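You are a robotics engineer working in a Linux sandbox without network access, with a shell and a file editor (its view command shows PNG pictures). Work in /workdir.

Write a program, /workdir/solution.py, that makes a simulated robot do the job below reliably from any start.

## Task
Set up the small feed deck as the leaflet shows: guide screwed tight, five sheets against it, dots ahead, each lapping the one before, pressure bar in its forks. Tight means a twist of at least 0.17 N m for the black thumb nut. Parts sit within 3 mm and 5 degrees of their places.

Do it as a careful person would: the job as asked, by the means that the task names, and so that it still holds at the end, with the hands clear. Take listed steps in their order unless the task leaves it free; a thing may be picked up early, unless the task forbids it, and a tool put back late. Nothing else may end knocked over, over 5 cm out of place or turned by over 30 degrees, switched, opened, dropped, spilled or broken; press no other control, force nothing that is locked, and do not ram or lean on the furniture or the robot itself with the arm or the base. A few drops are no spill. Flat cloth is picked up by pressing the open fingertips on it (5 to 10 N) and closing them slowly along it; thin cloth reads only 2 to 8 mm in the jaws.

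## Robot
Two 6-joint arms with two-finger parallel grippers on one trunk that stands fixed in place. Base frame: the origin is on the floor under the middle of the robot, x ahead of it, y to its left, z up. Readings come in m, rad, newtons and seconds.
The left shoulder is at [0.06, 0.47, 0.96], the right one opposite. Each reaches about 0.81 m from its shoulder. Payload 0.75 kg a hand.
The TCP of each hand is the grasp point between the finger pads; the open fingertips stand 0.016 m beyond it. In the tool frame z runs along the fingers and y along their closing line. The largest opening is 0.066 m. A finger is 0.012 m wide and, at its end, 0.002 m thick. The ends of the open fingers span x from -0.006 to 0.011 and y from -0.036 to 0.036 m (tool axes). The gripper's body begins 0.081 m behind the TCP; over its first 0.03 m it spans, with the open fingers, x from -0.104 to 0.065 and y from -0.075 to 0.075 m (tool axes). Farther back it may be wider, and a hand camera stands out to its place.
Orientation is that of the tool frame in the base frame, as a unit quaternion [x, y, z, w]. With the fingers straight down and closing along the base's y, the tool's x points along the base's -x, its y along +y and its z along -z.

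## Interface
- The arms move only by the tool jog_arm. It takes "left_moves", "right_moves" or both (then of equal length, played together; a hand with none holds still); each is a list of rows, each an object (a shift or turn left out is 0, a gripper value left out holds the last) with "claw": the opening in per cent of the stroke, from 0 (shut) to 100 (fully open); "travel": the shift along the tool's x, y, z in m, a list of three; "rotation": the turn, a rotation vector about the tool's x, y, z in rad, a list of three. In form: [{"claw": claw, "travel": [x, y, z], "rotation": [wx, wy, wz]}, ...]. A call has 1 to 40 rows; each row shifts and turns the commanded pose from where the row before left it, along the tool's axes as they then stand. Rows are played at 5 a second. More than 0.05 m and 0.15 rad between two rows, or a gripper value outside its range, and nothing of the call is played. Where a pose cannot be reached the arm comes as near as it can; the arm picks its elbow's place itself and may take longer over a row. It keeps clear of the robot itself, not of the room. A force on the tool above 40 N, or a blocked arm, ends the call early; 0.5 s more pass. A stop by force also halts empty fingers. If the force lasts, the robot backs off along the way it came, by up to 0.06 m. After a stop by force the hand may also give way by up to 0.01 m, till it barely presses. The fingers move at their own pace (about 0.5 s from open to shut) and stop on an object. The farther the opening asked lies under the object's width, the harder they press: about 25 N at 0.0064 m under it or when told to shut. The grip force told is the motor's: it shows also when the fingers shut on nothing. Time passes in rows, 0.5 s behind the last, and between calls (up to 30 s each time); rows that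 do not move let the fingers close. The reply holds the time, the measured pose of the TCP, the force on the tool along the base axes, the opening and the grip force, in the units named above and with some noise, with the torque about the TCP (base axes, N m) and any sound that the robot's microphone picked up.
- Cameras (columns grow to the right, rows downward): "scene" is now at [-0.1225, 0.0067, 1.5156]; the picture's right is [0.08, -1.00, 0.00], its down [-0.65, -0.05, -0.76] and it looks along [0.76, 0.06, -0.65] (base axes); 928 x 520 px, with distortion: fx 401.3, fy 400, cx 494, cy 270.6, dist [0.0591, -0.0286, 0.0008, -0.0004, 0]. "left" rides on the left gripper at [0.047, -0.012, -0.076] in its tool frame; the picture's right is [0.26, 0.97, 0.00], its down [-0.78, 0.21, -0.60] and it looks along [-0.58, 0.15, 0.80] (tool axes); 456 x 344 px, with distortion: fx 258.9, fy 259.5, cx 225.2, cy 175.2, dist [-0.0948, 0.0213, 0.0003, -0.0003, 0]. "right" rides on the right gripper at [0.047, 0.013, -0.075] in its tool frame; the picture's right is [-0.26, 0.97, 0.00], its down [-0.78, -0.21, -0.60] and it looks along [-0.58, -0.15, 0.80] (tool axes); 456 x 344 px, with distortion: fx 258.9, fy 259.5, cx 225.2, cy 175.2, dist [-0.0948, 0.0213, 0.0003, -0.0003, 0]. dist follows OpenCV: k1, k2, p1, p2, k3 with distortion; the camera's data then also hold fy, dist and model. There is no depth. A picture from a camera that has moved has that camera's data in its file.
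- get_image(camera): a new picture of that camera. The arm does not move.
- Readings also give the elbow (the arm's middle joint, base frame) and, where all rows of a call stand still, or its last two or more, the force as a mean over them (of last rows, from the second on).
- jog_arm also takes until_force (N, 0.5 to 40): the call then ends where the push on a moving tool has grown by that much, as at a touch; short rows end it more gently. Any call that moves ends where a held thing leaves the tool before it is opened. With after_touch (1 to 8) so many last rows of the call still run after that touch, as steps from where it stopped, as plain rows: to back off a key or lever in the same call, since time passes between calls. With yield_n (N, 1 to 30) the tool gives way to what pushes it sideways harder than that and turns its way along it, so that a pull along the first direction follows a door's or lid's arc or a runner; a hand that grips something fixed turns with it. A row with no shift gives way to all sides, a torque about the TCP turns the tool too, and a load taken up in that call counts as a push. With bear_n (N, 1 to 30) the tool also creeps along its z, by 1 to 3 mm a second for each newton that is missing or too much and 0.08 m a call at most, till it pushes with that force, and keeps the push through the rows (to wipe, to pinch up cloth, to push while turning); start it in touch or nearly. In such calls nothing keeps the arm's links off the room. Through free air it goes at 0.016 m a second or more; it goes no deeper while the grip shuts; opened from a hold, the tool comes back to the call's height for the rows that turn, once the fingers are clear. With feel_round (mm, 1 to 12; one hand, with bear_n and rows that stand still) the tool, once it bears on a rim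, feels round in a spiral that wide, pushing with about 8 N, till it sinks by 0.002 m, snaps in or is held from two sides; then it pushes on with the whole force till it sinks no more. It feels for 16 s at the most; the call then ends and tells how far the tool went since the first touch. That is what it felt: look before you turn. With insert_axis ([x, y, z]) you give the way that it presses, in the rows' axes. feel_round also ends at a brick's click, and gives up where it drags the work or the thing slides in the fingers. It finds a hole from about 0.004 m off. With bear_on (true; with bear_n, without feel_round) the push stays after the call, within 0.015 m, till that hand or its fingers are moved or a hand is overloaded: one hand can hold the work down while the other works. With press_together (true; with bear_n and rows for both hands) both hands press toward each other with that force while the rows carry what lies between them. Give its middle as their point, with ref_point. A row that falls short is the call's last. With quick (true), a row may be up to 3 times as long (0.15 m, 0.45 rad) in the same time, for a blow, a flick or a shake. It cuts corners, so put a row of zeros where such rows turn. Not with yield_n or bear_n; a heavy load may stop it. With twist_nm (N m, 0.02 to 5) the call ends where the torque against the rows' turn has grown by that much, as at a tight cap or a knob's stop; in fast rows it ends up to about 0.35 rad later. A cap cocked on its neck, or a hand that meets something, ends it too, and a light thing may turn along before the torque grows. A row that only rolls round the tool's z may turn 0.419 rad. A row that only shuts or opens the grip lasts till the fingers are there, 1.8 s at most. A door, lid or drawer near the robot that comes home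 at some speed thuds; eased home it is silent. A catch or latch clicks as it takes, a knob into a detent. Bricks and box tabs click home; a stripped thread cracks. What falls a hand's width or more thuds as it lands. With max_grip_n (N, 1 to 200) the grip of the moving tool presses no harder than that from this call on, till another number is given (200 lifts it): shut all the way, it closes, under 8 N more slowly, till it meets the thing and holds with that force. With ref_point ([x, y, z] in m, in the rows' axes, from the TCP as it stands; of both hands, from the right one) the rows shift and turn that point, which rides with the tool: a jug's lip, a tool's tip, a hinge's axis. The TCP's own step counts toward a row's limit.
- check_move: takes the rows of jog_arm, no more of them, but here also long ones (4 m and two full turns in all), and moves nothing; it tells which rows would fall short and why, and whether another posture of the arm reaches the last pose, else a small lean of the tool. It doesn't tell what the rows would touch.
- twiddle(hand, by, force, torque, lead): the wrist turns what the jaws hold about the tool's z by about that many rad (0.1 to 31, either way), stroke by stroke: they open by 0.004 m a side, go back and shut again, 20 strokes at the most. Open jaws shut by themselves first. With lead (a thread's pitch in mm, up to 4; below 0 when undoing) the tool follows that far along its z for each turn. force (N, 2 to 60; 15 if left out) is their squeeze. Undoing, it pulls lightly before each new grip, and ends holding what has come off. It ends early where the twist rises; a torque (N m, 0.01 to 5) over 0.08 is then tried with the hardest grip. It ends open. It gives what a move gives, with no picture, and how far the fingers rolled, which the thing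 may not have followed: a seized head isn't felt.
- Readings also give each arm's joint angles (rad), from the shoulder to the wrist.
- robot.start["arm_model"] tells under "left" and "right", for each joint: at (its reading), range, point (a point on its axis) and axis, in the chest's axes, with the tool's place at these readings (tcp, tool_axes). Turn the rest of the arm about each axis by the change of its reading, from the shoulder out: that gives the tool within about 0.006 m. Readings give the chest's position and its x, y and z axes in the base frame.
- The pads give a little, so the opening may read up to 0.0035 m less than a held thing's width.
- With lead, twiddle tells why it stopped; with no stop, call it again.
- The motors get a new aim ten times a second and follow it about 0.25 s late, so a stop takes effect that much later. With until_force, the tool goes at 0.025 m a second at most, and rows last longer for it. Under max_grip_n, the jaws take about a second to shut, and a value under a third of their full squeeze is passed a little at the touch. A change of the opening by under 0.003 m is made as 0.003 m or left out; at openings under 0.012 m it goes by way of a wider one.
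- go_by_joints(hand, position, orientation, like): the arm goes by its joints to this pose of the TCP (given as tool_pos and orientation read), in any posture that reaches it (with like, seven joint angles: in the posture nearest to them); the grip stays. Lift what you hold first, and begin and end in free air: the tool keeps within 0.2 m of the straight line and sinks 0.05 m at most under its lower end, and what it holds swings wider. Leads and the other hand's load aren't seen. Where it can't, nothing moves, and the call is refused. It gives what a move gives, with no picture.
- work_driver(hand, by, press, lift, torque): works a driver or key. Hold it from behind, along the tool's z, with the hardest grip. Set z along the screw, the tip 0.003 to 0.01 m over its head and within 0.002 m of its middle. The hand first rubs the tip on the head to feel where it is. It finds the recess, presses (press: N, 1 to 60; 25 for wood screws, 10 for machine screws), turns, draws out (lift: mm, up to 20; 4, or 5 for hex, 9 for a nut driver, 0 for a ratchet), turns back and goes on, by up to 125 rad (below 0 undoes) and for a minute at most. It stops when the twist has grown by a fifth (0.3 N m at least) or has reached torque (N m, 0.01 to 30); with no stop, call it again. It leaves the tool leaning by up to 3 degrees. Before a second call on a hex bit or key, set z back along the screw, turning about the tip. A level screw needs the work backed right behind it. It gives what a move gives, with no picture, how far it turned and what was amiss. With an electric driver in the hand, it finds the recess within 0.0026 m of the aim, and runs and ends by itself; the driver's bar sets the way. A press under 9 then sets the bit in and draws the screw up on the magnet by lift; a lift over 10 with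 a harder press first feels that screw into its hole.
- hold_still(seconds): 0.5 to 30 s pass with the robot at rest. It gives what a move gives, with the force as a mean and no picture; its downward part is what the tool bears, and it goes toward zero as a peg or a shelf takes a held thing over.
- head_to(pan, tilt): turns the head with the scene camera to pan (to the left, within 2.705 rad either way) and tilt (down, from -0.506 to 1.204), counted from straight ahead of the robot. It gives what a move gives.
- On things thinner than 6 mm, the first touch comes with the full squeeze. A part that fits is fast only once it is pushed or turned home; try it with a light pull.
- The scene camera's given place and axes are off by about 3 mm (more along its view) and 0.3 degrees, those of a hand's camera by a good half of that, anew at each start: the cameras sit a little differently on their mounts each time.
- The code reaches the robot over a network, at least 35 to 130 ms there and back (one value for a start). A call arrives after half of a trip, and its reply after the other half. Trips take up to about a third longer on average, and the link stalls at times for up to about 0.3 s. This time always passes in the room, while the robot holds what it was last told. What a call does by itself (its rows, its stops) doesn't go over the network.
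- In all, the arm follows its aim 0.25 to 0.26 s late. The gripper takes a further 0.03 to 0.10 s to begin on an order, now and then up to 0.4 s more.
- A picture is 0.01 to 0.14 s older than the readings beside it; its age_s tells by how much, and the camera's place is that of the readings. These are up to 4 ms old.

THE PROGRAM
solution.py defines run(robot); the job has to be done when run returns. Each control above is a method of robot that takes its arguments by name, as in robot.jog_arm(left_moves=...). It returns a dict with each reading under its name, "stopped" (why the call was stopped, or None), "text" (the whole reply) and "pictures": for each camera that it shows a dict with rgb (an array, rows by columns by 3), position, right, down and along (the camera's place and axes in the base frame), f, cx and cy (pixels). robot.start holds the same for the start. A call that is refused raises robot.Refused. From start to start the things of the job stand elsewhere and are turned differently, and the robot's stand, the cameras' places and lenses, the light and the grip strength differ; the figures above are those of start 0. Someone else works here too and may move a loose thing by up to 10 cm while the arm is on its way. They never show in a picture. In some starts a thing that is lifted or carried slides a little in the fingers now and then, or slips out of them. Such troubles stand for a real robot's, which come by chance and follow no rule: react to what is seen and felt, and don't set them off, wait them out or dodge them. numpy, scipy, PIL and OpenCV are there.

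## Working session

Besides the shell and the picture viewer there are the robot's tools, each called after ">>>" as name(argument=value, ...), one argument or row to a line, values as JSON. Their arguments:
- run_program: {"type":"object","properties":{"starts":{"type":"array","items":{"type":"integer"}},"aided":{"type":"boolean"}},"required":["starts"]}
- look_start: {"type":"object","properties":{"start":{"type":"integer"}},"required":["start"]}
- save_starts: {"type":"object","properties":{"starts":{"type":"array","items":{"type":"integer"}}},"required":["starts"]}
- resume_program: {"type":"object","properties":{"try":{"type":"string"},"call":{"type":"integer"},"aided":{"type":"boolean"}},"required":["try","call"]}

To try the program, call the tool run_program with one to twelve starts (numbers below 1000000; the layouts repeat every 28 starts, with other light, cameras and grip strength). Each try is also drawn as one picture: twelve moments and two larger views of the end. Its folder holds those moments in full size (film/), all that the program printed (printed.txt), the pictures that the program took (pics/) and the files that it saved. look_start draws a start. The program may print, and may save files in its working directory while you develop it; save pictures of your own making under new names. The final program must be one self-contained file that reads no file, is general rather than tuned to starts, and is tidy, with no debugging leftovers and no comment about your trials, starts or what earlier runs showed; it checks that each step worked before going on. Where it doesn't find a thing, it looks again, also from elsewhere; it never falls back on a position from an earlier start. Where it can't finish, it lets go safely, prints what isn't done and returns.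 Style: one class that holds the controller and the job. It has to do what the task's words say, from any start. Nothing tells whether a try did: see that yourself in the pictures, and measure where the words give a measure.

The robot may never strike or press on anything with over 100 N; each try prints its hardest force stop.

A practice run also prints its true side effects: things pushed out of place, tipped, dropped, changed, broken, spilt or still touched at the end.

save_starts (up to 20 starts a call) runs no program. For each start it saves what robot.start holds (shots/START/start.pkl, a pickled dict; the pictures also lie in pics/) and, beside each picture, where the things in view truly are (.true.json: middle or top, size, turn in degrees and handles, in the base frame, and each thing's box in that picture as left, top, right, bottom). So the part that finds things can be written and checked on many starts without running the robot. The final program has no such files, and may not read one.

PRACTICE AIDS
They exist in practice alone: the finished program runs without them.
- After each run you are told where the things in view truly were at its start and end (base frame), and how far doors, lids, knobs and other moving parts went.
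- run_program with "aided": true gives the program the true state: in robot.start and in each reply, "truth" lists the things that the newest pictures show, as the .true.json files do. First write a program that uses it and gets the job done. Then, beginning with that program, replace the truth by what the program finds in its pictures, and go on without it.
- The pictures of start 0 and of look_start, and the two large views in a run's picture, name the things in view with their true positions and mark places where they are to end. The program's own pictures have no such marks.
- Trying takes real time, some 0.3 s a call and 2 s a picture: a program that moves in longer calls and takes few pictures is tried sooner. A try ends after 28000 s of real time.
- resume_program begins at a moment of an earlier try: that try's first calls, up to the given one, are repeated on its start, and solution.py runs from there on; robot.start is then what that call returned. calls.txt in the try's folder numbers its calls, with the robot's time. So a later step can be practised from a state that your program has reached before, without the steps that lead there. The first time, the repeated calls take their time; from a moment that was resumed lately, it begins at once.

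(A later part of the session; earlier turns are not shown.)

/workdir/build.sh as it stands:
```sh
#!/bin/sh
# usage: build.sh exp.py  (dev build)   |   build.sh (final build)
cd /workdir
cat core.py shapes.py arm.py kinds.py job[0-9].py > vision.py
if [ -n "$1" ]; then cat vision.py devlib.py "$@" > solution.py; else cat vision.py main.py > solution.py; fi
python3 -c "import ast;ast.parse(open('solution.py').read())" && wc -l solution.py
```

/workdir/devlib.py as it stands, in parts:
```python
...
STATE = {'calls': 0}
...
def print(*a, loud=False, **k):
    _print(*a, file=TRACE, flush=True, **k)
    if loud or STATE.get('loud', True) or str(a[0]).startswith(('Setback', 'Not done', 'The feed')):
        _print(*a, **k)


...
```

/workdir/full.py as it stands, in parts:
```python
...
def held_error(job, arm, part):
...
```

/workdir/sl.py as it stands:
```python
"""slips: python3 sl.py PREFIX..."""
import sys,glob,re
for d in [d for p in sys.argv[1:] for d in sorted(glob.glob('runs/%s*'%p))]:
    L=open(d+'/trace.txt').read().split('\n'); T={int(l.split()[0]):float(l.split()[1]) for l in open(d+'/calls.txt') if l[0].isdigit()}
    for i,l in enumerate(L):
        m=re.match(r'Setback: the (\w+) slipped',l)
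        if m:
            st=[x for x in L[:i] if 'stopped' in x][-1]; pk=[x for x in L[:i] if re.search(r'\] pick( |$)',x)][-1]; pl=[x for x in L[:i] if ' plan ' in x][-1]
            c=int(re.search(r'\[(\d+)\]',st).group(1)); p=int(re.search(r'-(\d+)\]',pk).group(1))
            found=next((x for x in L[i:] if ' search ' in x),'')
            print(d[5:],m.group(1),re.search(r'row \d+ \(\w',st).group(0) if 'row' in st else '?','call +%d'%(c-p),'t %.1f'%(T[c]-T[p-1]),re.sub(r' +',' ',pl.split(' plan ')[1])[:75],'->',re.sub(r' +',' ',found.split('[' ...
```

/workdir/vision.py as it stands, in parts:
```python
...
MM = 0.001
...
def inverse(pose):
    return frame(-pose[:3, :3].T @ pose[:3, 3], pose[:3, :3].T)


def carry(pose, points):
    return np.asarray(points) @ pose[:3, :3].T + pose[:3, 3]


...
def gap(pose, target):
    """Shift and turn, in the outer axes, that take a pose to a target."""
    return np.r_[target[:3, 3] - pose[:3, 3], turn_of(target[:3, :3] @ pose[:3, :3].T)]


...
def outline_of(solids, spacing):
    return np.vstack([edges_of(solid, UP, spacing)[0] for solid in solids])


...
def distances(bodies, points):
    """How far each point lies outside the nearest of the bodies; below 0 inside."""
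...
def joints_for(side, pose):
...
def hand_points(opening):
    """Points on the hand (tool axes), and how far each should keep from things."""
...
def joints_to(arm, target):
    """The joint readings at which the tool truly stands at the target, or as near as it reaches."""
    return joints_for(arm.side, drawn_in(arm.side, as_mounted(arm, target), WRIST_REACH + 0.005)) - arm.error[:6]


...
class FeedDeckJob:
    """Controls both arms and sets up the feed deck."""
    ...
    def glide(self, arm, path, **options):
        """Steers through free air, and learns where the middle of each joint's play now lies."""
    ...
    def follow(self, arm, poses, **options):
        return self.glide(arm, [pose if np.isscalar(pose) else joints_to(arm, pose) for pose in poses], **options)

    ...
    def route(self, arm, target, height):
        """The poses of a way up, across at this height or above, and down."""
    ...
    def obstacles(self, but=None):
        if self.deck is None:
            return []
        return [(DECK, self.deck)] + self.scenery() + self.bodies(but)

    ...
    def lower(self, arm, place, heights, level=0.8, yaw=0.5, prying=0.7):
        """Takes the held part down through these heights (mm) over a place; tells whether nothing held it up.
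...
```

```bash
cd /workdir && cat core.py
```

```text
from types import SimpleNamespace

import cv2
import numpy as np
from scipy.optimize import linprog
from scipy.spatial.transform import Rotation

MM = 0.001
UP = np.array([0.0, 0.0, 1.0])


# ---------------------------------------------------------------- poses (4 x 4 matrices)

def turn(vector):
    return Rotation.from_rotvec(vector).as_matrix()


def turn_of(matrix):
    return Rotation.from_matrix(matrix[:3, :3]).as_rotvec()


def about(axis, angle):
    c, s = np.cos(angle), np.sin(angle)
    return np.array({'x': [[1, 0, 0], [0, c, -s], [0, s, c]], 'y': [[c, 0, s], [0, 1, 0], [-s, 0, c]],
                     'z': [[c, -s, 0], [s, c, 0], [0, 0, 1]]}[axis], float)


def frame(position=(0, 0, 0), axes=np.eye(3)):
    pose = np.eye(4)
    pose[:3, :3], pose[:3, 3] = axes, position
    return pose


def inverse(pose):
    return frame(-pose[:3, :3].T @ pose[:3, 3], pose[:3, :3].T)


def carry(pose, points):
    return np.asarray(points) @ pose[:3, :3].T + pose[:3, 3]


def shifted(pose, shift):
    return frame(shift) @ pose


def nudged(pose, step, pivot):
    """The pose shifted by step[:3] and turned by step[3:] about a point, all in the outer axes."""
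    axes = turn(step[3:])
    return frame(pivot + step[:3] - axes @ pivot, axes) @ pose


def moves_about(pivot, shifts, turns):
    moves = np.tile(np.eye(4), (len(shifts), 1, 1))
    moves[:, :3, :3] = turn(turns)
    moves[:, :3, 3] = pivot + shifts - moves[:, :3, :3] @ pivot
    return moves


def gap(pose, target):
    """Shift and turn, in the outer axes, that take a pose to a target."""
    return np.r_[target[:3, 3] - pose[:3, 3], turn_of(target[:3, :3] @ pose[:3, :3].T)]


def yaw_of(pose):
    return np.arctan2(pose[1, 0], pose[0, 0])


def is_level(pose):
    return pose[2, 2] > 0.99


def unit(vectors):
    return vectors / np.maximum(np.linalg.norm(vectors, axis=-1, keepdims=True), 1e-12)


def without_roll(pose):
    """The pose, turned about its own x till its y is level."""
    across = unit(np.cross(UP, pose[:3, 0]))
    return frame(pose[:3, 3], np.c_[pose[:3, 0], across, np.cross(pose[:3, 0], across)])


# ---------------------------------------------------------------- shapes and their edges

def box(x, y, z, stuff):
    low, high = np.sort(np.array([x, y, z], float)).T * MM
    return SimpleNamespace(low=low, high=high, axis=None, stuff=stuff)


def rod(axis, middle, radius, span, stuff):
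    """A cylinder along one of the axes; middle holds its other two coordinates."""
    limits = [(m - radius, m + radius) for m in middle]
    limits.insert(axis, span)
    solid = box(*limits, stuff)
    solid.axis = axis
    return solid


def edges_of(solid, eye, spacing):
    """Points along the edges and the outline of a solid, with their directions."""
    points, tangents = [], []
    size, middle = solid.high - solid.low, (solid.high + solid.low) / 2

    def line(start, axis):
        count = int(size[axis] / spacing + 0.37) + 1
        along = np.eye(3)[axis]
        points.append(start + np.outer(((np.arange(count) + 0.5) / count - 0.5) * size[axis], along))
        tangents.append(np.tile(along, (count, 1)))

    if solid.axis is None:
        for axis in range(3):
            for signs in ((1, 1), (1, -1), (-1, 1), (-1, -1)):
                line(middle + np.insert(signs, axis, 0) * size / 2, axis)
    else:
        u, v, w = np.roll(np.eye(3), -solid.axis - 1, 0)
        radius = size @ u / 2
        count = int(9 * radius / spacing + 0.37) + 8
        angles = np.arange(count)[:, None] * 2 * np.pi / count
        for side in (-0.5, 0.5):
            points.append(middle + side * size * w + radius * (np.cos(angles) * u + np.sin(angles) * v))
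            tangents.append(np.cos(angles) * v - np.sin(angles) * u)
        a, b = (eye - middle) @ u, (eye - middle) @ v
        for side in (-1, 1):
            angle = np.arctan2(b, a) + side * np.arccos(min(1.0, radius / max(np.hypot(a, b), 1e-9)))
            line(middle + radius * (np.cos(angle) * u + np.sin(angle) * v), solid.axis)
    return np.vstack(points), np.vstack(tangents)


def outline_of(solids, spacing):
    return np.vstack([edges_of(solid, UP, spacing)[0] for solid in solids])


def underside_of(solids):
    """Points on the faces of a part that look down, a little in from its ends and sides."""
    halves = np.abs(outline_of(solids, 1.0)[:, :2]).max(0) - 2.5 * MM
    grid = np.stack(np.meshgrid(*[np.linspace(-half, half, 2 * int(half / (4 * MM)) + 3) for half in halves], [0.0]), -1)
    eye = -20 * UP
    rays = unit(grid.reshape(-1, 3) - eye)
    depth = cast([(solids, np.eye(4))], eye, rays)[0]
    return eye + depth[depth < np.inf, None] * rays[depth < np.inf]


def cast(bodies, eye, rays):
    """For each ray the nearest hit: distance, number of the solid, and how much its face looks up."""
    nearest = np.full(len(rays), np.inf)
    which, rise = np.full(len(rays), -1), np.zeros(len(rays))
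    number = 0
    for solids, pose in bodies:
        origin, local = carry(inverse(pose), eye), rays @ pose[:3, :3]
        local = np.where(np.abs(local) < 1e-9, 1e-9, local)
        for solid in solids:
            first, second = (solid.low - origin) / local, (solid.high - origin) / local
            enter, leave = np.minimum(first, second), np.maximum(first, second)
            hit = np.flatnonzero((enter.max(1) < np.minimum(leave.min(1), nearest)) & (leave.min(1) > 0))
            enter, leave, ray = enter[hit], leave[hit], local[hit]
            if solid.axis is None:
                near, far = enter.max(1), leave.min(1)
                normal = -np.sign(ray) * (enter == near[:, None])
            else:
                across = 1 - np.eye(3)[solid.axis]
                offset, flat = (origin - (solid.low + solid.high) / 2) * across, ray * across
                radius = ((solid.high - solid.low) * across).max() / 2
                a, b = (flat ** 2).sum(1), flat @ offset
                root = np.sqrt(np.maximum(b * b - a * (offset @ offset - radius ** 2), 0))
                mantle = (-b - root) / a
                near, far = np.maximum(mantle, enter[:, solid.axis]), np.minimum((root - b) / a, leave[:, solid.axis])
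                normal = np.where((near == mantle)[:, None], (offset + near[:, None] * flat) / radius,
                                  -np.sign(ray) * (1 - across))
            real = (near < far) & (near < nearest[hit]) & (near > 0)
            hit = hit[real]
            nearest[hit], which[hit], rise[hit] = near[real], number, normal[real] @ pose[2, :3]
            number += 1
    return nearest, which, rise


def screened(bodies, eye, points):
    """Which points some bodies hide from an eye."""
    return cast(bodies, eye, unit(points - eye))[0] < np.linalg.norm(points - eye, axis=1)


def tops_under(bodies, points):
    """How high the topmost of some bodies reaches at each of these places."""
    eye = points.mean(0) + 20 * UP
    rays = unit(points - eye)
    return eye[2] + cast(bodies, eye, rays)[0] * rays[:, 2]


def distances(bodies, points):
    """How far each point lies outside the nearest of the bodies; below 0 inside."""
    nearest = np.full(len(points), np.inf)
    for solids, pose in bodies:
        low, high = np.array([s.low for s in solids]), np.array([s.high for s in solids])
        offsets = np.abs(carry(inverse(pose), points)[:, None] - (low + high) / 2)
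        across = np.array([np.zeros(3) if s.axis is None else 1 - np.eye(3)[s.axis] for s in solids])
        beyond = np.where(across > 0, np.linalg.norm(offsets * across, axis=-1, keepdims=True), offsets) - (high - low) / 2
        outside = np.sqrt((np.maximum(beyond, 0) ** 2 * (1 - across / 2)).sum(-1))
        nearest = np.minimum(nearest, (outside + np.minimum(beyond.max(-1), 0)).min(1))
    return nearest


# ---------------------------------------------------------------- pictures

# Two convex pieces that cover a finger: x, distance outward from the pad, z (tool axes, mm).
FINGER = ([(7, 0, 17), (-5, 0, 17), (7, 2, 17), (-5, 2, 17), (27, 0, -47), (25, 19, -45), (-17, 0, -66), (-17, 20, -66)],
          [(25, 2, -43), (25, 27, -43), (30, 2, -50), (30, 27, -50), (24, 2, -62), (24, 27, -62), (-15, 2, -66),
           (-15, 27, -66)])


def make_view(picture, pose=None):
    """A picture with its lens and the camera's pose (x to the right, y down, z ahead)."""
    if pose is None:
        axes = np.array([picture['right'], picture['down'], picture['along']]).T
        pose = frame(picture['position'], Rotation.from_matrix(axes).as_matrix())
    rgb = np.asarray(picture['rgb'], np.float32)
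    return SimpleNamespace(rgb=rgb, smooth=cv2.GaussianBlur(rgb, (0, 0), 0.6), pose=pose, hidden=[], blurred={},
                           focal=np.array([picture['f'], picture.get('fy', picture['f'])]),
                           centre=np.array([picture['cx'], picture['cy']]),
                           dist=np.asarray(picture.get('dist', np.zeros(5)), float))


def hide_fingers(view, mount, opening):
    """Marks the part of a hand camera's picture that the fingers take up."""
    for piece in FINGER:
        for side in (-1, 1):
            corners = np.array(piece) * MM
            corners[:, 1] = side * (corners[:, 1] + opening / 2)
            local = carry(inverse(mount), corners)
            hull = cv2.convexHull(np.float32(local[:, :2] / np.maximum(local[:, 2:], 0.003)))[:, 0]
            sides = unit(np.roll(hull, -1, 0) - hull)
            outward = np.c_[sides[:, 1], -sides[:, 0]]
            view.hidden.append((outward, (outward * hull).sum(1)))


def lens(view, flat):
    """Pixels of points on the camera's plane z = 1."""
    k1, k2, p1, p2, k3 = view.dist
    x, y = flat[..., 0], flat[..., 1]
    r2 = np.minimum(x * x + y * y, 3.0)
    gain = 1 + r2 * (k1 + r2 * (k2 + r2 * k3))
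    bent = np.stack([x * gain + 2 * p1 * x * y + p2 * (r2 + 2 * x * x),
                     y * gain + p1 * (r2 + 2 * y * y) + 2 * p2 * x * y], -1)
    return bent * view.focal + view.centre


def flatten(view, points):
    local = carry(inverse(view.pose), points)
    return local[..., :2] / np.maximum(local[..., 2:], 1e-4)


def project(view, points):
    return lens(view, flatten(view, points))


def in_sight(view, points, margin=4):
    """Which points lie in the picture and beside the fingers; all in front, where hidden is None."""
    flat = flatten(view, points)
    if view.hidden is None:
        return (flat ** 2).sum(-1) < 2.6
    pixels = lens(view, flat)
    seen = (np.all((pixels > margin) & (pixels < np.array(view.rgb.shape[1::-1]) - 1 - margin), -1)
            & ((flat ** 2).sum(-1) < 2.6))
    for outward, limits in view.hidden:
        seen &= (flat @ outward.T - limits).max(-1) > (margin + 2) / view.focal[0]
    return seen


def covered(view):
    """The pixels that the fingers take up."""
    rows, columns = view.rgb.shape[:2]
    bent = (np.stack(np.meshgrid(np.arange(0, columns, 4), np.arange(0, rows, 4)), -1) + 1.5 - view.centre) / view.focal
    flat = bent / (1 + view.dist[0] * (bent ** 2).sum(-1, keepdims=True))
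    mask = np.zeros(flat.shape[:2], bool)
    for outward, limits in view.hidden:
        mask |= (flat @ outward.T - limits).max(-1) < 4 / view.focal[0]
    return cv2.resize(np.uint8(mask), (columns, rows), interpolation=cv2.INTER_NEAREST) > 0


def sample(image, pixels):
    spots = np.float32(pixels).reshape(len(pixels), -1, 2)
    values = cv2.remap(image, spots[..., 0], spots[..., 1], cv2.INTER_LINEAR, borderMode=cv2.BORDER_REPLICATE)
    return values.reshape(pixels.shape[:-1] + image.shape[2:])


def expected_edges(view, fitted, others, spacing):
    """The edges of some bodies that should show in a view, with the colours on their two sides."""
    eye, bodies = view.pose[:3, 3], fitted + others
    parts, number = [], 0
    for solids, pose in fitted:
        local_eye = carry(inverse(pose), eye)
        for solid in solids:
            points, tangents = edges_of(solid, local_eye, spacing)
            parts.append((carry(pose, points), tangents @ pose[:3, :3].T, np.full(len(points), number)))
            number += 1
    points, tangents, owner = (np.concatenate(column) for column in zip(*parts))
    keep = in_sight(view, points)
    points, tangents, owner = points[keep], tangents[keep], owner[keep]
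    rays, distance = unit(points - eye), np.linalg.norm(points - eye, axis=1)
    across = unit(np.cross(tangents, rays))
    depth, which, rise = (a.reshape(2, -1) for a in cast(
        bodies, eye, np.vstack([rays + across * 0.9 / view.focal[0], rays - across * 0.9 / view.focal[0]])))
    stuffs = np.array([s.stuff for solids, _ in bodies for s in solids] + ['any'])
    shade = np.where(stuffs[which] == 'alu', 0.9, 0.62 + 0.38 * np.clip(rise, 0, 1))
    colours = np.array([COLOURS[stuff] for stuff in stuffs], float)[which] * shade[..., None]
    slack = 8 * distance / view.focal[0]
    keep = (np.any((which == owner) & (np.abs(depth - distance) < slack), 0) & np.all(depth > distance - slack, 0)
            & (np.linalg.norm(np.log(colours[0] / colours[1]), axis=1) > 0.4)
            & (np.linalg.norm(np.cross(tangents, rays), axis=1) > 0.25))
    points, tangents, across = points[keep], tangents[keep], across[keep]
    pixels = project(view, points)
    along = unit(project(view, points + 1e-4 * tangents) - pixels)
    normals = np.c_[-along[:, 1], along[:, 0]]
    normals *= np.sign(((project(view, points + 1e-4 * across) - pixels) * normals).sum(1))[:, None]
    return SimpleNamespace(points=points, tangents=tangents, across=across, pixels=pixels, normals=normals,
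                           outer=colours[0][keep], inner=colours[1][keep])


def likeness(ratio, wanted):
    """How well a step in log colour fits the expected one, from 0 to 1."""
    size, wanted_size = np.linalg.norm(ratio, axis=-1), np.linalg.norm(wanted, axis=-1)
    cosine = (ratio * wanted).sum(-1) / np.maximum(size * wanted_size, 1e-6)
    share = size / wanted_size
    return np.clip((cosine - 0.6) / 0.3, 0, 1) * np.clip(np.minimum(2.2 * share - 0.2, 4.5 - share), 0, 1)


def find_edges(view, edges, reach):
    """How far along its normal each expected edge lies in the picture, and how sure that is."""
    steps = np.arange(-reach - 2, reach + 2.1, 0.5)
    along = np.c_[-edges.normals[:, 1], edges.normals[:, 0]]
    lines = edges.pixels[:, None] + steps[:, None] * edges.normals[:, None]
    profile = sum(sample(view.smooth, lines + side * along[:, None]) for side in (-0.8, 0, 0.8)) / 3
    wanted = np.log((edges.outer + 8) / (edges.inner + 8))[:, None]
    fit = likeness(np.log((profile[:, 6:] + 8) / (profile[:, :-6] + 8)), wanted)[:, 1:-1]
    slope = np.einsum('nkc,nc->nk', profile[:, 4:-2] - profile[:, 2:-4], unit(edges.outer - edges.inner))
    before, here, after = slope[:, :-2], slope[:, 1:-1], slope[:, 2:]
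    steps = steps[4:-4]
    score = fit * ((here >= before) & (here > after) & (here > 1.5))
    strength = here * score
    score = score * np.sqrt(np.maximum(strength, 0) / np.maximum(strength.max(1, keepdims=True), 1e-6))
    best = np.argmax(score * (1 - 0.5 * (steps / reach) ** 2), 1)
    pick = np.arange(len(best)), best
    shift = 0.25 * (before[pick] - after[pick]) / np.minimum(before[pick] - 2 * here[pick] + after[pick], -1e-6)
    return steps[best] + np.clip(shift, -0.25, 0.25), score[pick]


def edge_slopes(view, edges, pivot):
    """How each edge moves along its normal when its body is shifted, or turned about a point."""
    pull = np.stack([((project(view, edges.points + 1e-5 * axis) - edges.pixels) * edges.normals).sum(1) / 1e-5
                     for axis in np.eye(3)], 1)
    return np.c_[pull, np.cross(edges.points - pivot, pull)]


def edge_votes(view, edges, moves, width):
    """For each of many moves (4 x 4) of the expected edges, how well the picture agrees, from 0 to 1."""
    few = np.linspace(0, len(edges.points) - 1, min(200, len(edges.points))).astype(int)
    if width not in view.blurred:
        view.blurred[width] = np.log(cv2.GaussianBlur(view.rgb, (0, 0), 0.45 * width) + 8), np.float32(~covered(view))
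    image, free = view.blurred[width]
    wanted = 0.8 * np.log((edges.outer[few] + 8) / (edges.inner[few] + 8))
    span = edges.across[few] * np.linalg.norm(edges.points[few] - view.pose[:3, 3], axis=1)[:, None] * width / view.focal[0]
    points = np.float32(np.vstack([edges.points[few] + span, edges.points[few] - span]))
    rows, columns = view.rgb.shape[:2]
    votes = []
    for chunk in np.array_split(np.float32(inverse(view.pose) @ moves), 1 + len(moves) // 1000):
        local = points @ chunk[:, :3, :3].transpose(0, 2, 1) + chunk[:, None, :3, 3]
        pixels = lens(view, local[..., :2] / np.maximum(local[..., 2:], 0.01))
        outer, inner = np.split(sample(image, pixels), 2, 1)
        seen = sample(free, pixels) * np.all((pixels > 0) & (pixels < (columns - 1, rows - 1)), -1)
        seen = np.minimum(*np.split(seen, 2, 1))
        agreement = np.clip(1 - np.linalg.norm(outer - inner - wanted, axis=-1) / np.linalg.norm(wanted, axis=1), 0, 1)
        votes.append((agreement * seen).sum(1) / np.maximum(seen.sum(1), 0.7 * len(few)))
    return np.concatenate(votes)


def fit_edges(view, fitted, others, pivot, spread, reaches=(6, 4, 2.5, 2), spacing=3 * MM, step=None, along=False):
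    """The shift and turn about a point that lay the edges of some bodies onto those in the picture.

    spread is the covariance of that step before the picture is taken into account. With along,
    the other bodies move too, as when it is the camera whose pose is in doubt.
    """
    step = np.zeros(6) if step is None else step.copy()
    stiffness = np.linalg.inv(spread)
    for reach in reaches:
        moved, rest = ([(solids, nudged(pose, step, pivot)) for solids, pose in group] for group in (fitted, others))
        edges = expected_edges(view, moved, rest if along else others, spacing)
        if len(edges.points) < 8:
            return SimpleNamespace(step=step, spread=spread, share=0.0, count=0, good=[])
        offsets, sureness = find_edges(view, edges, reach)
        slopes = edge_slopes(view, edges, pivot + step[:3])
        change = np.zeros(6)
        for scale in reach * np.array([1.2, 0.9, 0.7, 0.6, 0.5]):
            misses = offsets - slopes @ change
            weights = sureness / (1 + (misses / (0.6 * scale)) ** 2) ** 2
            weights = weights / (0.5 ** 2 * max(1.0, weights.sum() / 40))
            firmness = slopes.T @ (slopes * weights[:, None]) + stiffness
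            change = np.linalg.solve(firmness, slopes.T @ (weights * offsets) - stiffness @ step)
        step = np.r_[step[:3] + change[:3], turn_of(turn(change[3:]) @ turn(step[3:]))]
    good = (sureness > 0.25) & (np.abs(offsets - slopes @ change) < 1.2)
    return SimpleNamespace(step=step, spread=np.linalg.inv(firmness), share=good.mean(), count=int(good.sum()), good=good,
                           edges=edges)


def search_aim(view, fitted, others, angle):
    """The turn about the camera, up to this angle, that lays some bodies roughly onto the picture."""
    edges = expected_edges(view, fitted, others, 6 * MM)
    if len(edges.points) < 8:
        return np.zeros(3)
    sweeps = [np.arange(-int(angle / pace), int(angle / pace) + 1) * pace for pace in (0.012, 0.012, 0.03)]
    turns = np.stack(np.meshgrid(*sweeps), -1).reshape(-1, 3) @ view.pose[:3, :3].T
    turns = turns[np.linalg.norm(turns, axis=1) < 1.15 * angle]
    votes = edge_votes(view, edges, moves_about(view.pose[:3, 3], np.zeros_like(turns), turns), 3.0)
    return turns[np.argmax(votes * (1 - 0.1 * (turns ** 2).sum(1) / angle ** 2))]


def is_near(view, pose):
    return np.linalg.norm(pose[:3, 3] - view.pose[:3, 3]) < 0.5


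def search_level(view, solids, pose, ground, span, yaws, taken=(), width=None):
    """The better poses, each with its vote, of a thing that may have been shifted level by up to span, and turned.

    Its middle lies neither on nor behind any of the bodies in taken.
    """
    origin, width = pose[:3, 3], width or (3.0 if is_near(view, pose) else 1.5)
    pace = 1.1 * width * np.linalg.norm(origin - view.pose[:3, 3]) / view.focal[0]
    sweeps = [np.arange(-int(extent / pace), int(extent / pace) + 1) * pace for extent in span]
    shifts = np.stack(np.meshgrid(*sweeps, [0.0]), -1).reshape(-1, 3)
    middles = origin + shifts
    shifts = shifts[(distances(taken, middles) > 6 * MM) & (np.abs(flatten(view, middles)) < 1.3).all(1)
                    & ~screened(taken, view.pose[:3, 3], middles + 0.01 * UP)]
    bare = SimpleNamespace(**{**vars(view), 'hidden': None})
    found = []
    for yaw in yaws if len(shifts) else ():
        turned = nudged(pose, np.r_[0, 0, 0, 0, 0, yaw], origin)
        edges = expected_edges(bare, [(solids, turned)], ground, 4 * MM)
        if len(edges.points) >= 8:
            votes = edge_votes(view, edges, moves_about(origin, shifts, np.zeros_like(shifts)), width)
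            found += [(votes[i], shifted(turned, shifts[i])) for i in np.argsort(-votes)[:1 + len(votes) // 50]]
    return found


def likeliest(found, count):
    """Of some poses with their votes, the best that lie apart."""
    picked = []
    for _, pose in sorted(found, key=lambda pair: -pair[0]):
        if len(picked) < count and all(np.linalg.norm(pose[:3, 3] - other[:3, 3]) > 0.022 for other in picked):
            picked.append(pose)
    return picked
```

```bash
cd /workdir && ls runs | tail -30; grep -n "held\|steer\|stopped\|INJECT" runs/057_start117/trace.txt | head -80 | cut -c1-200
```

```text
047_start103
047_start104
047_start105
047_start106
047_start107
047_start108
047_start109
047_start110
047_start111
048_start104
049_start104
050_start112
050_start113
050_start114
050_start115
050_start116
050_start117
050_start118
050_start119
050_start120
050_start121
050_start122
050_start123
051_start121
052_start121
053_start113
054_start117
055_start113
056_start117
057_start117
5:         steer 330 want [125,-486,1251,-880,-841,1719] miss [-5,-6,-5,1,-2,4] lead [1,-21,-16,3,-1,-2] way [-1,1,1,-1,-1,1] reach 391
12:         steer 332 want [-40,106,-35,-82,-62,49] miss [-1,1,-2,5,-6,-2] lead [1,-16,-12,2,1,-5] way [-1,1,-1,-1,-1,1] reach 403
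15:         steer 334 want [0,37,-2,-42,-15,49] miss [2,0,-1,-6,0,6] lead [2,-17,-10,-2,5,-4] way [0,1,-1,-1,-1,1] reach 404
17:         steer 336 want [0,6,4,-8,-7,11] miss [1,-2,0,-3,-3,-1] lead [2,-17,-10,-2,5,-9] way [0,1,1,-1,-1,1] reach 400
18:         steer 337 want [0,3,0,0,6,0] miss [0,0,0,3,4,-5] lead [2,-15,-10,0,7,-8] way [0,1,0,0,1,0] reach 401
20:         held 339 sheet err [ 0.8  1.5 -1.   1.   0.8  2.   2.5] w 53.2 z 33
21:         steer 339 want [1,-64,4,76,34,-90] miss [-1,4,-4,20,7,-26] lead [2,-15,-10,0,4,-8] way [1,-1,1,1,1,-1] reach 399
23:   [340] jog_arm stopped: stopped in row 4 (left hand): the held thing left the tool; the commanded pose is now the measured one
24:         held 340 sheet err [ -1.8   1.8 -84.7   0.    1.1   1.    2.1] w 21.6 z 93
29:         steer 342 want [0,-33,-11,34,32,-46] miss [1,4,-2,14,6,-12] lead [0,0,0,0,0,0] way [0,-1,-1,1,1,-1] reach 407
30:         steer 344 want [-1144,-769,34,732,875,-1679] miss [0,-8,7,1,-1,0] lead [0,-20,-6,0,0,0] way [-1,1,-1,1,1,-1] reach 401
51:         steer 349 want [990,661,16,-8,-667,263] miss [0,3,1,-4,-7,0] lead [0,-14,-12,-1,1,0] way [1,1,-1,-1,-1,-1] reach 397
65:         steer 351 want [194,182,50,-908,-329,1697] miss [-3,-1,-1,-5,-4,13] lead [0,-16,-13,2,1,0] way [-1,1,1,-1,-1,1] reach 382
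75:         steer 353 want [-43,107,-47,-78,-54,38] miss [0,3,-1,-3,0,9] lead [0,-15,-12,7,4,-10] way [-1,1,-1,-1,-1,1] reach 397
78:         steer 355 want [0,35,-4,-35,-18,39] miss [-1,0,-3,8,-3,-12] lead [0,-17,-12,9,4,-18] way [0,1,-1,-1,-1,1] reach 398
80:         steer 357 want [3,7,3,-17,0,25] miss [-2,0,-1,1,2,-5] lead [0,-17,-10,3,7,-9] way [1,1,1,-1,0,1] reach 394
81:         steer 358 want [3,1,1,-5,0,9] miss [-1,1,1,1,1,-5] lead [2,-17,-9,2,7,-5] way [1,1,1,-1,0,1] reach 393
83:         held 360 sheet err [ 1.2  1.2 -1.2  1.   0.5  2.   2. ] w 52.8 z 34
84:         steer 360 want [1,-66,5,82,33,-97] miss [1,2,-3,14,8,-10] lead [3,-17,-9,1,7,-1] way [1,-1,1,1,1,-1] reach 392
86:         held 361 sheet err [ -0.2   0.6  -0.9   8.    7.9 -90.  -89.5] w 52.8 z 72
87:         steer 361 want [-147,481,-1136,1312,259,-2743] miss [4,3,11,-10,4,6] lead [3,-19,-7,-5,5,8] way [-1,1,1,1,-1,-1] reach 579
89:         held 362 sheet err [ 1.1  1.7 -0.5  0.   0.3  2.   2.6] w 52.8 z 34
90:         steer 362 want [143,-484,1124,-1299,-261,2734] miss [-5,-2,4,-5,-4,16] lead [0,-21,-7,3,2,3] way [-1,1,1,-1,-1,1] reach 392
92:         held 363 sheet err [  0.2   0.7  -0.5   8.    7.4 -90.  -90. ] w 52.8 z 69
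93:         steer 363 want [-142,483,-1140,1313,263,-2754] miss [0,5,15,3,11,-12] lead [0,-19,-10,7,6,-10] way [-1,1,1,1,-1,-1] reach 579
95:         held 364 sheet err [ 0.4  1.1 -0.5  0.   0.5  2.   2.5] w 52.8 z 36
96:         steer 364 want [147,-486,1121,-1310,-269,2750] miss [-2,-5,0,3,-3,7] lead [0,-23,-10,5,-3,0] way [-1,1,1,-1,-1,1] reach 393
98:         held 365 sheet err [ -0.6   0.7  -0.7   9.    8.4 -90.  -89.7] w 52.8 z 75
99:         steer 365 want [-145,486,-1135,1304,262,-2745] miss [-1,-3,17,2,-7,-13] lead [0,-19,-10,2,0,-5] way [-1,1,1,1,-1,-1] reach 579
101:         held 366 sheet err [ 0.5  1.5 -1.3  0.   0.3  2.   2.6] w 52.8 z 33
102:         steer 366 want [148,-478,1119,-1309,-252,2751] miss [-1,4,-2,-5,-3,19] lead [0,-16,-11,0,0,5] way [-1,1,1,-1,-1,1] reach 393
104:         held 367 sheet err [  0.1   1.2  -3.7   9.    7.3 -89.  -89.3] w 52.8 z 69
105:         steer 367 want [-146,477,-1134,1312,261,-2757] miss [0,7,13,6,2,0] lead [0,-16,-10,5,2,3] way [-1,1,1,1,-1,-1] reach 579
107:         held 368 sheet err [ 0.4  1.6 -5.   7.   0.2  3.   2.7] w 52.8 z 36
108:         steer 368 want [147,-488,1122,-1313,-261,2738] miss [-3,-3,1,-7,0,19] lead [0,-21,-10,0,1,3] way [-1,1,1,-1,-1,1] reach 393
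110:         held 369 sheet err [  0.5   0.6  -6.2  13.    7.5 -88.  -89.4] w 52.8 z 71
111:         steer 369 want [-144,484,-1136,1314,258,-2757] miss [-1,1,20,7,-3,-7] lead [0,-19,-10,1,0,0] way [-1,1,1,1,-1,-1] reach 579
113:         held 370 sheet err [ 0.1  1.6 -6.8  9.   0.5  2.   2.5] w 52.8 z 34
114:         steer 370 want [148,-482,1115,-1314,-256,2745] miss [0,2,-4,-4,-5,19] lead [0,-20,-14,0,0,6] way [-1,1,1,-1,-1,1] reach 394
116:         held 371 sheet err [  0.6   1.2  -6.2  13.    7.7 -88.  -89.6] w 52.8 z 73
117:         steer 371 want [-147,479,-1131,1312,263,-2757] miss [1,1,14,5,-1,-6] lead [0,-20,-11,4,4,4] way [-1,1,1,1,-1,-1] reach 579
119:         held 372 sheet err [ 0.   1.8 -6.8  8.   0.1  3.   3. ] w 52.8 z 35
120:         steer 372 want [146,-482,1121,-1312,-258,2744] miss [-2,0,-5,-1,7,16] lead [-1,-21,-11,0,4,9] way [-1,1,1,-1,-1,1] reach 393
122:         held 373 sheet err [  0.6   1.4  -6.6  12.    7.5 -88.  -88.8] w 52.8 z 69
123:         steer 373 want [-145,481,-1130,1309,252,-2755] miss [0,6,14,-3,-2,10] lead [-1,-21,-6,1,-2,8] way [-1,1,1,1,-1,-1] reach 579
125:         held 374 sheet err [-0.4  1.8 -6.8  8.   0.6  2.   2.3] w 52.8 z 37
126:         steer 374 want [147,-487,1121,-1304,-257,2728] miss [-2,-9,6,-6,-9,15] lead [-1,-26,-6,4,-2,0] way [-1,1,1,-1,-1,1] reach 392
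128:         held 375 sheet err [  0.7   1.3  -6.3  12.    8.1 -89.  -90.1] w 52.8 z 72
129:         steer 375 want [-145,490,-1141,1313,267,-2753] miss [0,8,4,3,4,-16] lead [-1,-19,-11,4,1,-12] way [-1,1,1,1,-1,-1] reach 579
131:         held 376 sheet err [-0.7  1.5 -6.5  9.   0.5  1.   1.6] w 52.8 z 36
132:         steer 376 want [147,-489,1132,-1310,-263,2755] miss [-1,-4,-3,2,-10,-5] lead [-1,-25,-11,1,-3,-11] way [-1,1,1,-1,-1,1] reach 393
134:   [377] jog_arm stopped: stopped in row 17 (left hand): the held thing left the tool; the commanded pose is now the measured one
135:         held 377 sheet err [ -2.   35.5 -35.1   9.    7.5 -68.  -74.8] w 6.4 z 91
140:         steer 379 want [0,-25,-17,-8,42,11] miss [1,10,1,-4,3,7] lead [0,0,0,0,0,0] way [0,-1,-1,-1,1,1] reach 549
141:         steer 381 want [-1022,-1203,831,-164,850,410] miss [3,-20,0,-3,8,0] lead [0,-20,-6,0,0,0] way [-1,-1,-1,-1,1,-1] reach 400
```

```bash
cd /workdir && python3 sl.py 050 2>&1 | tail -40 | cut -c1-220; python3 sl.py 047 2>&1 | tail -40 | cut -c1-220; cat e24.py | head -40
```

```text
050_start113 sheet row 20 (l call +1 t 7.0 left cost 1.1 staged False grip [ -3.6 0. 15.84 0. 148. 0. ] end [ 9.9 -29. ->  3.42 -10.19 51.67 5.23 3.61 -86.3 ]
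050_start115 sheet row 7 (l call +1 t 3.8 left cost 3.9 staged False grip [-49.9 0. 15.54 0. 140. 0. ] end [-80.55 -2 -> 116.36 254.65 8.91 -0.18 -0.32 3.54]
050_start122 sheet row 6 (l call +1 t 4.6 left cost 1.7 staged False grip [-14.9 0. 15.54 0. 140. 0. ] end [ 54.9 -29 -> 112.83 248.03 8.85 -0.1 -0.26 -1.11]
050_start123 nut row 4 (r call +0 t 1.9 right cost 1.9 staged False grip [ -1.93 0. 21.85 0. 152. 0. ] end [47.4 90 ->  89.59 -297.92 -0.09 -0.01 0.05 -0. ]
050_start123 nut row 7 (r call +1 t 4.0 right cost 1.9 staged False grip [ -1.93 0. 21.85 0. 152. 0. ] end [47.4 90 ->  88.51 -299.4 -0.11 -0.02 0.05 -0. ]
050_start123 sheet row 20 (l call +1 t 6.9 left cost 1.1 staged False grip [ -3.6 0. 15.84 0. 148. 0. ] end [ 9.9 -29. ->  0.96 -4.88 52.13 5.06 4. -82.27]
050_start123 sheet row 18 (l call +1 t 6.5 left cost 0.7 staged False grip [ -1.89 0. 15.71 0. 158. 0. ] end [-35.1 -2 -> -34.56 -4.37 52.47 4.74 4.01 -84.81]
047_start100 sheet row 8 (l call +1 t 4.1 left cost 0.7 staged False grip [ -1.89 0. 15.71 0. 158. 0. ] end [ 9.9 -29 -> 113.44 328.28 8.83 0.03 -0.08 -1.23]
047_start100 sheet row 17 (l call +1 t 6.2 left cost 0.5 staged False grip [ -0.12 0. 15.02 0. 168. 0. ] end [-35.1 -2 -> -35.51 -26.47 51.2 3.91 3.69 -91.01]
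047_start100 sheet row 1 (l call +4 t 9.2 left cost 0.4 staged False grip [ 2. 0. 13.5 0. 180. 0. ] end [-80.1 -29.8  -> -78.33 -33.62 42.87 2.69 -3.06 -90.91]
047_start101 nut row 4 (r call +0 t 2.2 right cost 1.8 staged False grip [ -1.93 0. 21.85 0. 152. 0. ] end [47.4 90 ->  95.46 -289.75 0. -0.03 0.07 0. ]
047_start101 sheet row 16 (l call +1 t 6.3 left cost 1.2 staged False grip [ -1.89 0. 15.71 0. 158. 0. ] end [ 99.89 - ->  28. 140.7 38.3 -9.99 -16.31 -49.29]
047_start102 nut row 8 (r call +1 t 3.9 right cost 0.0 staged False grip [ 3. 0. 19.5 0. 180. 0. ] end [-77.6 90. 5 ->  70.6 -186.58 -0.1 -0. 0.09 0. ]
047_start102 sheet row 16 (r call +1 t 6.5 right cost 5.5 staged False grip [ -1.89 0. 15.71 0. 158. 0. ] end [ 98.66  ->  44.83 56.96 57.49 -0.98 -1.07 -58.31]
047_start102 sheet row 1 (r call +1 t 3.3 right cost 0.4 staged False grip [ -2. 0. 13.5 180. -0. 0. ] end [ 9.9 -29. -> -101.12 -36.16 41.48 0.38 -0.22 -89.88]
047_start106 sheet row 14 (l call +1 t 5.7 left cost 0.7 staged False grip [ -1.89 0. 15.71 0. 158. 0. ] end [-35.1 -2 -> -71.38 141.98 33.52 -9.14 -7.1 -43.03]
047_start109 sheet row 21 (l call +1 t 7.7 left cost 1.2 staged False grip [ -1.89 0. 15.71 0. 158. 0. ] end [ 99.89 - -> 105.33 -0.14 54.36 3.04 2.23 -89.13]
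047_start110 sheet row 1 (l call +1 t 2.8 left cost 0.8 staged False grip [-11.89 0. 15.71 0. 158. 0. ] end [ 54.9 -2 -> -62.08 273.87 8.72 -0.09 -0.08 -1.55]
047_start110 bar row 5 (r call +1 t 3.8 right cost 0.8 staged False grip [ 30.3 0. 7.75 -0. -160. -0. ] end [107.3  ->  32.01 -418.81 14.28 0. -0.58 0.03]


def dev_run(robot):
    job = restore(FeedDeckJob, robot, '/workdir/runs/050_start121/ck_6.pkl')
    STATE['loud'] = False
    arm = job.arms[1]
    job.arms[0].parked = True
    job.take_in(arm, robot.start)
    job.forget_aim(arm)
    job.go(arm, shifted(arm.tool, 0.04 * UP))
    job.renew_aim(arm)
    home = arm.tool
    rng = np.random.default_rng(1)
    for name, target in (('far', home), ('mid', shifted(home, [0.02, -0.06, 0.04]))):
        out = {k: [] for k in 'ABC'}
        for trial in range(45 if name == 'far' else 30):
            v = 'ABC'[trial % 3]
            job.follow(arm, [FULL_OPENING, shifted(target, 0.015 * UP)])
            job.follow(arm, between(arm.tool, shifted(target, 0.003 * UP), 0.007))
            job.settle(arm, target, 1.0, 0.8, 1.0, tries=10)
            before = arm.tool
            if v == 'A':
                job.set_opening(arm, 0.048, max_grip_n=8)
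            elif v == 'B':
                job.steer(arm, [joints_for(arm.side, arm.read), 0.048], max_grip_n=8)
            else:
                here = joints_for(arm.side, arm.read)
                aim = forward(arm.side, here + arm.lead)[0]
                step = inverse(arm.aim) @ aim
                arm.aim = aim
                job.take_in(arm, robot.jog_arm(right_moves=[{'travel': step[:3, 3].tolist(), 'rotation': turn_of(step).tolist(), 'claw': 48 / 0.66}], max_grip_n=8))
            out[v].append(gmm(before, arm.tool)[:3])
        print(name, 'reach %.0f' % (1000 * np.linalg.norm(wrist_of(arm.side, arm.read))), loud=True)
        for v, d in out.items():
            d = np.array(d)
            print(v, 'z', d[:, 2].round(1).tolist(), 'xy rms %.2f' % np.sqrt((d[:, :2] ** 2).sum(1).mean()), loud=True)
```

```bash
cd /workdir && cat > e26.py <<'EOF'

_travel = FeedDeckJob.travel
VARIANTS = ['high', 'slow', 'high', 'slow', 'plain']


def leg(self, arm, target, variant):
    if variant == 'high':
        up, across, down = self.route(arm, target, 0.19)
        self.follow(arm, up + across + down)
    elif variant == 'plain':
        _travel(self, arm, target)
    else:
        points = np.vstack([hand_points(arm.width)[0], carry(inverse(arm.grip), outline_of(arm.held.solids, 15 * MM))])
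        for height in np.arange(0.06, 0.16, 0.012):
            up, across, down = self.route(arm, target, height)
            if all(distances(self.obstacles(arm.held), carry(pose, points)).min() > 0.016 for pose in across):
                break
        path, last = [], joints_for(arm.side, arm.read)
        for pose in up + across + down:
            joints = joints_to(arm, pose)
            n = int(np.abs((joints - last) / [0.05, 0.04, 0.04, 0.07, 0.07, 0.1]).max()) + 1
            path += list(np.linspace(last, joints, n + 1)[1:])
            last = joints
        STATE['rows'] = len(path)
        self.glide(arm, path)


def travel(self, arm, target):
    if not arm.held or np.linalg.norm(gap(arm.tool, target)[:2]) < 0.15:
        return _travel(self, arm, target)
    back = arm.tool
    while VARIANTS:
        variant, out = VARIANTS.pop(0), []
        try:
            for k in range(8):
                for goal in (target, back):
                    leg(self, arm, goal, variant)
                e = held_error(self, arm, arm.held)
                out.append('%.1f/%.0f' % (e[2], e[3] - e[4]))
        finally:
            print('legs', variant, STATE.get('rows'), '%.1f' % (1000 * arm.width), *out, loud=True)
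    _travel(self, arm, target)


FeedDeckJob.travel = travel
RESUME = ('/workdir/runs/050_start117/ck_8.pkl', 8)
UPTO = 11
ATTEMPTS = 3
verdict = lambda job: None
EOF
./build.sh full.py e26.py
```

```text
2111 solution.py
```

>>> resume_program(
  try="runs/050_start117",
  call=329,
  aided=true,
)

```text
start 117: the program ran to its end; ended at 1034 s after 79 calls; force stops 0; side effects: none; picture: runs/058_start117/film.png
truly, at the start (base frame, m): small feed deck middle [0.477, -0.043, 0.774], turned -90.0 degrees; aluminium guide middle [0.473, -0.238, 0.746], turned -90.0 degrees; small tag sheet middle [0.411, 0.147, 0.746], turned 2.0 degrees; small tag sheet middle [0.411, 0.231, 0.746], turned -1.0 degrees; small tag sheet middle [0.41, 0.315, 0.746], turned 1.0 degrees; small tag sheet middle [0.591, 0.206, 0.746], turned -2.0 degrees; small tag sheet middle [0.59, 0.29, 0.746], turned 1.0 degrees; pressure bar middle [0.504, -0.392, 0.758], turned 0.0 degrees; black thumb nut middle [0.559, -0.307, 0.743], turned -106.0 degrees; black thumb nut middle [0.342, -0.327, 0.743], turned -124.0 degrees; feed deck board middle [0.582, -0.042, 0.742], turned -90.0 degrees; feed deck leaflet middle [0.758, -0.041, 0.869], turned -90.0 degrees
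truly, at the end (base frame, m): small feed deck middle [0.477, -0.043, 0.774], turned -90.0 degrees; aluminium guide middle [0.478, 0.036, 0.782], turned -89.0 degrees; small tag sheet middle [0.443, 0.118, 0.744], turned 0.0 degrees; small tag sheet middle [0.41, 0.231, 0.746], turned -1.0 degrees; small tag sheet middle [0.41, 0.315, 0.746], turned 1.0 degrees; small tag sheet middle [0.576, -0.071, 0.778], turned -90.0 degrees; small tag sheet middle [0.532, -0.073, 0.78], turned -90.0 degrees; pressure bar middle [0.504, -0.392, 0.758], turned 0.0 degrees; black thumb nut middle [0.523, 0.047, 0.782], turned -64.0 degrees; black thumb nut middle [0.398, 0.047, 0.782], turned -85.0 degrees; folded red t-shirt middle [0.481, -0.575, 0.761], turned -89.0 degrees; folded red t-shirt middle [0.48, -0.583, 0.74], turned -91.0 degrees
legs high None 46.0 -3.2/3 -6.2/9 -6.0/9 -8.0/13 -7.6/13
Setback: the sheet slipped out of the fingers.
legs slow 44 35.6 -0.4/-0 -0.6/-0 -0.2/0 -3.4/4 -4.4/6 -5.6/9
Setback: the sheet slipped out of the fingers.
Setback: no hand can take the sheet to its place.
done [] 
calls 408 pictures 12 cpu 35 t 1034
```

```bash
cd /workdir && cat > ch.py <<'EOF'
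import sys,glob,re
for d in sorted(glob.glob('runs/%s*'%sys.argv[1])):
    L=open(d+'/trace.txt').read().split('\n')
    out=[]
    picked=False
    for i,l in enumerate(L):
        if '] pick' in l and 'raised' not in l: picked=True
        if 'raised' in l and 'slipped' in l and ('travel' in l or 'pick' in l): out.append('DROP-'+l.split('the ')[1][0]); picked=False
        if '] check_hold' in l and picked and 'raised' not in l:
            picked=False
            fits=[x for x in L[max(0,i-3):i] if ' fit ' in x and 'DECK' not in x]
            if fits:
                f=fits[0]
                name=f.split(' fit ')[1].split()[0]
                v=[float(x) for x in re.findall(r'-?\d+\.?\d*',f.split('step')[1])]
                out.append('%s%.1f/%.0f'%(name[0].lower(),v[2],(v[3]**2+v[4]**2)**.5))
    print(d[5:],' '.join(out))
EOF
python3 ch.py 047; python3 ch.py 050; grep "held" runs/058_start117/trace.txt | cut -c1-120 | head -60
```

```text
047_start100 g-0.3/2 g0.1/0 n-0.0/0 n-0.3/0 n0.1/0 s-0.3/0 s0.5/0 DROP-s s-0.0/0 s0.3/0 s1.0/0 b-0.2/0 b-0.2/0 b0.8/13 b-1.8/1 s-0.1/3 s-0.7/4 s-1.0/0 s-3.8/0 DROP-s s0.3/1 s0.3/1 s0.3/0
047_start101 g-0.0/1 DROP-n n0.4/0 n-0.0/1 DROP-s s1.3/0 s0.7/0 s0.9/0 s0.9/0 s0.8/0 b0.3/0
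047_start102 g-0.0/0 n0.0/1 DROP-n n-1.3/0 DROP-s s0.3/1 s0.2/0 s-0.6/0 s0.3/0 s0.7/2 DROP-s s0.3/0 s-0.0/0 s-0.2/0 s0.1/0 b-0.7/0
047_start103 g0.2/2 n0.9/0 n-0.0/1 s-0.3/0 s0.6/0 s0.3/0 s0.4/0 s0.5/0 b-0.1/0
047_start104 g0.1/0 n0.6/0 n0.2/1 s0.4/0 s0.7/1 s0.7/1 s1.1/0 s1.0/0 b-4.4/2
047_start105 g-0.0/0 g-0.0/0 n0.1/0 n-0.2/1 n-0.3/1 s-0.1/0 s0.2/0 s0.6/0 s1.2/1 s0.9/1 b-7.6/1 b0.6/0
047_start106 g0.2/0 n0.4/0 n-0.2/1 s0.6/0 s0.1/1 s0.6/0 DROP-s s0.4/1 s0.6/0 b-3.7/2
047_start107 g-0.4/1 n-0.7/2 n0.0/0 s-0.2/0 s-0.7/0 s-0.1/0 s0.4/1 s-0.4/0 s0.3/0 s-0.4/0 b-0.2/0
047_start108 g0.1/0 n0.3/0 n0.6/1 s0.1/0 s0.7/0 s0.1/0 s1.1/0 s0.8/0 b0.5/0
047_start109 g-0.1/2 n0.5/0 n0.1/0 DROP-s s1.2/1 s0.7/0 s0.5/0 s0.8/0 s1.1/0 b-1.2/0
047_start110 g0.1/1 n0.1/0 n0.2/0 s0.1/1 DROP-s s0.3/0 s0.5/0 s0.3/0 s1.1/0 DROP-b b-6.6/2
047_start111 g0.0/0 n-0.1/0 n-0.2/0 s-0.0/0 s-0.7/0 s0.2/1 s-0.1/0 s-0.1/0 s0.0/0 b0.3/0
050_start112 g0.2/0 n0.3/0 n-0.3/1 s0.1/0 s-0.0/0 s-0.6/0 s-0.2/0 s-0.3/0 s-0.7/0 s0.2/0 s-0.2/0 s0.1/1 b-0.9/0
050_start113 g-0.3/1 n1.1/0 n-0.3/0 n0.1/1 s0.2/1 s-0.1/0 DROP-s s0.2/0 s0.4/0 s0.0/0 b0.0/1
050_start114 g0.2/1 n0.1/0 n-0.1/0 s-0.1/0 s-0.4/0 s-0.0/0 s0.3/0 s0.8/1 b-0.1/0
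050_start115 g0.0/1 n-0.1/1 n-0.6/1 s-0.1/0 s0.0/1 s0.3/0 s-0.0/0 s-0.3/2 s0.1/0 s-0.1/2 DROP-s s-0.5/0 b-0.9/0
050_start116 g-0.1/3 n-0.1/0 n-1.0/1 s-0.0/0 s0.1/1 s0.2/0 s-0.3/0 s0.6/0 s0.5/1 s0.6/1 b-1.0/0
050_start117 g-0.0/1 n0.1/0 n-0.0/1 s0.2/0 s-0.1/0 s-0.3/0 s0.5/0 s-0.2/0 b-0.1/0
050_start118 g0.0/1 n-0.7/0 n0.5/0 s-0.2/0 s0.4/0 s-0.3/0 s0.1/0 s0.7/0 b-0.6/0
050_start119 g0.0/0 n-0.0/0 n-0.6/0 s-0.3/0 s-0.5/1 s-0.6/0 s0.6/1 s-0.6/0 s0.3/0 b-0.1/0
050_start120 g0.1/1 g0.0/2 n-0.4/0 n-0.2/0 n0.3/1 s0.1/0 s0.4/0 s0.9/0 s0.6/1 s0.7/0 b-0.5/2
050_start121 g0.1/2 n-0.9/1 n0.2/0
050_start122 g0.0/2 n-0.3/1 n0.2/0 s0.5/0 DROP-s s0.6/0 s0.3/0 s-1.2/2 s0.1/0 b0.3/0
050_start123 g0.1/1 DROP-n DROP-n n0.3/0 n0.3/0 s0.4/2 s0.7/1 DROP-s s0.6/0 DROP-s s0.4/1 s0.2/0 b-0.7/0
         held 338 sheet err [ 1.1  1.3 -0.6  1.   0.9  2.   2.5] w 53.6 z 32
         held 339 sheet err [  0.1  -0.   -2.5   9.    8.4 -90.  -89.8] w 53.6 z 76
         held 340 sheet err [ 1.1  1.8 -3.2  3.   0.4  2.   3. ] w 53.6 z 34
         held 341 sheet err [  0.8  -0.1  -5.5  11.    8.2 -90.  -90. ] w 53.6 z 74
         held 342 sheet err [ 0.8  2.2 -6.2 10.   1.   2.   2.8] w 53.6 z 33
         held 343 sheet err [  0.9   0.5  -6.8  13.    8.2 -89.  -89.8] w 53.6 z 73
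         held 344 sheet err [ 0.6  2.1 -6.  10.   1.   2.   2.9] w 53.6 z 33
         held 345 sheet err [  0.7  -0.1  -6.7  14.    8.2 -88.  -89. ] w 53.6 z 71
         held 346 sheet err [ 0.3  1.1 -8.  13.   0.5  2.   2.9] w 53.6 z 34
         held 347 sheet err [  0.8   0.9  -7.9  15.    8.6 -88.  -89.4] w 53.6 z 79
         held 348 sheet err [-0.1  1.1 -7.6 13.   0.4  2.   2.8] w 53.6 z 35
         held 349 sheet err [  1.6   0.4  -8.8  18.    8.4 -88.  -89.7] w 53.6 z 75
   [350] jog_arm stopped: stopped in row 27 (left hand): the held thing left the tool; the commanded pose is now the mea
         held 350 sheet err [ -1.6   2.2 -22.5   0.    0.7   3.    3.1] w 46.0 z 31
         held 372 sheet err [ 2.  -1.  -0.4  1.   0.7  3.   3. ] w 53.6 z 33
         held 374 sheet err [ -2.4  -0.7  -0.6   9.    8.5 -90.  -90.3] w 53.6 z 74
         held 376 sheet err [ 2.2 -0.5 -0.4  0.   0.3  3.   2.7] w 53.6 z 35
         held 378 sheet err [ -2.3  -0.7  -1.    9.    8.5 -90.  -90.2] w 53.6 z 76
         held 380 sheet err [ 1.6 -1.2 -0.6  0.   0.3  4.   3.3] w 53.6 z 35
         held 382 sheet err [ -2.7  -1.2  -0.2   8.    8.1 -90.  -89.7] w 53.6 z 77
         held 384 sheet err [ 2.3 -0.4 -0.2  1.   0.9  4.   3.4] w 53.6 z 33
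         held 386 sheet err [ -2.1  -0.3  -1.7   9.    8.  -89.  -89.4] w 53.6 z 70
         held 388 sheet err [ 1.9 -0.1 -3.4  5.   0.5  4.   3.6] w 53.6 z 36
         held 390 sheet err [ -1.7  -0.5  -2.7  10.    8.5 -89.  -89.3] w 53.6 z 75
         held 392 sheet err [ 1.5 -0.4 -4.4  7.   0.5  3.   3.3] w 53.6 z 33
         held 394 sheet err [ -0.9  -0.7  -6.1  15.    7.9 -88.  -89.6] w 53.6 z 72
         held 396 sheet err [ 2.1 -1.1 -5.6 10.   0.8  3.   3.3] w 53.6 z 35
   [397] jog_arm stopped: stopped in row 21 (left hand): the held thing left the tool; the commanded pose is now the mea
         held 397 sheet err [ -1.   67.2 -82.   14.   10.6   0.  -36. ] w 35.6 z 89
```

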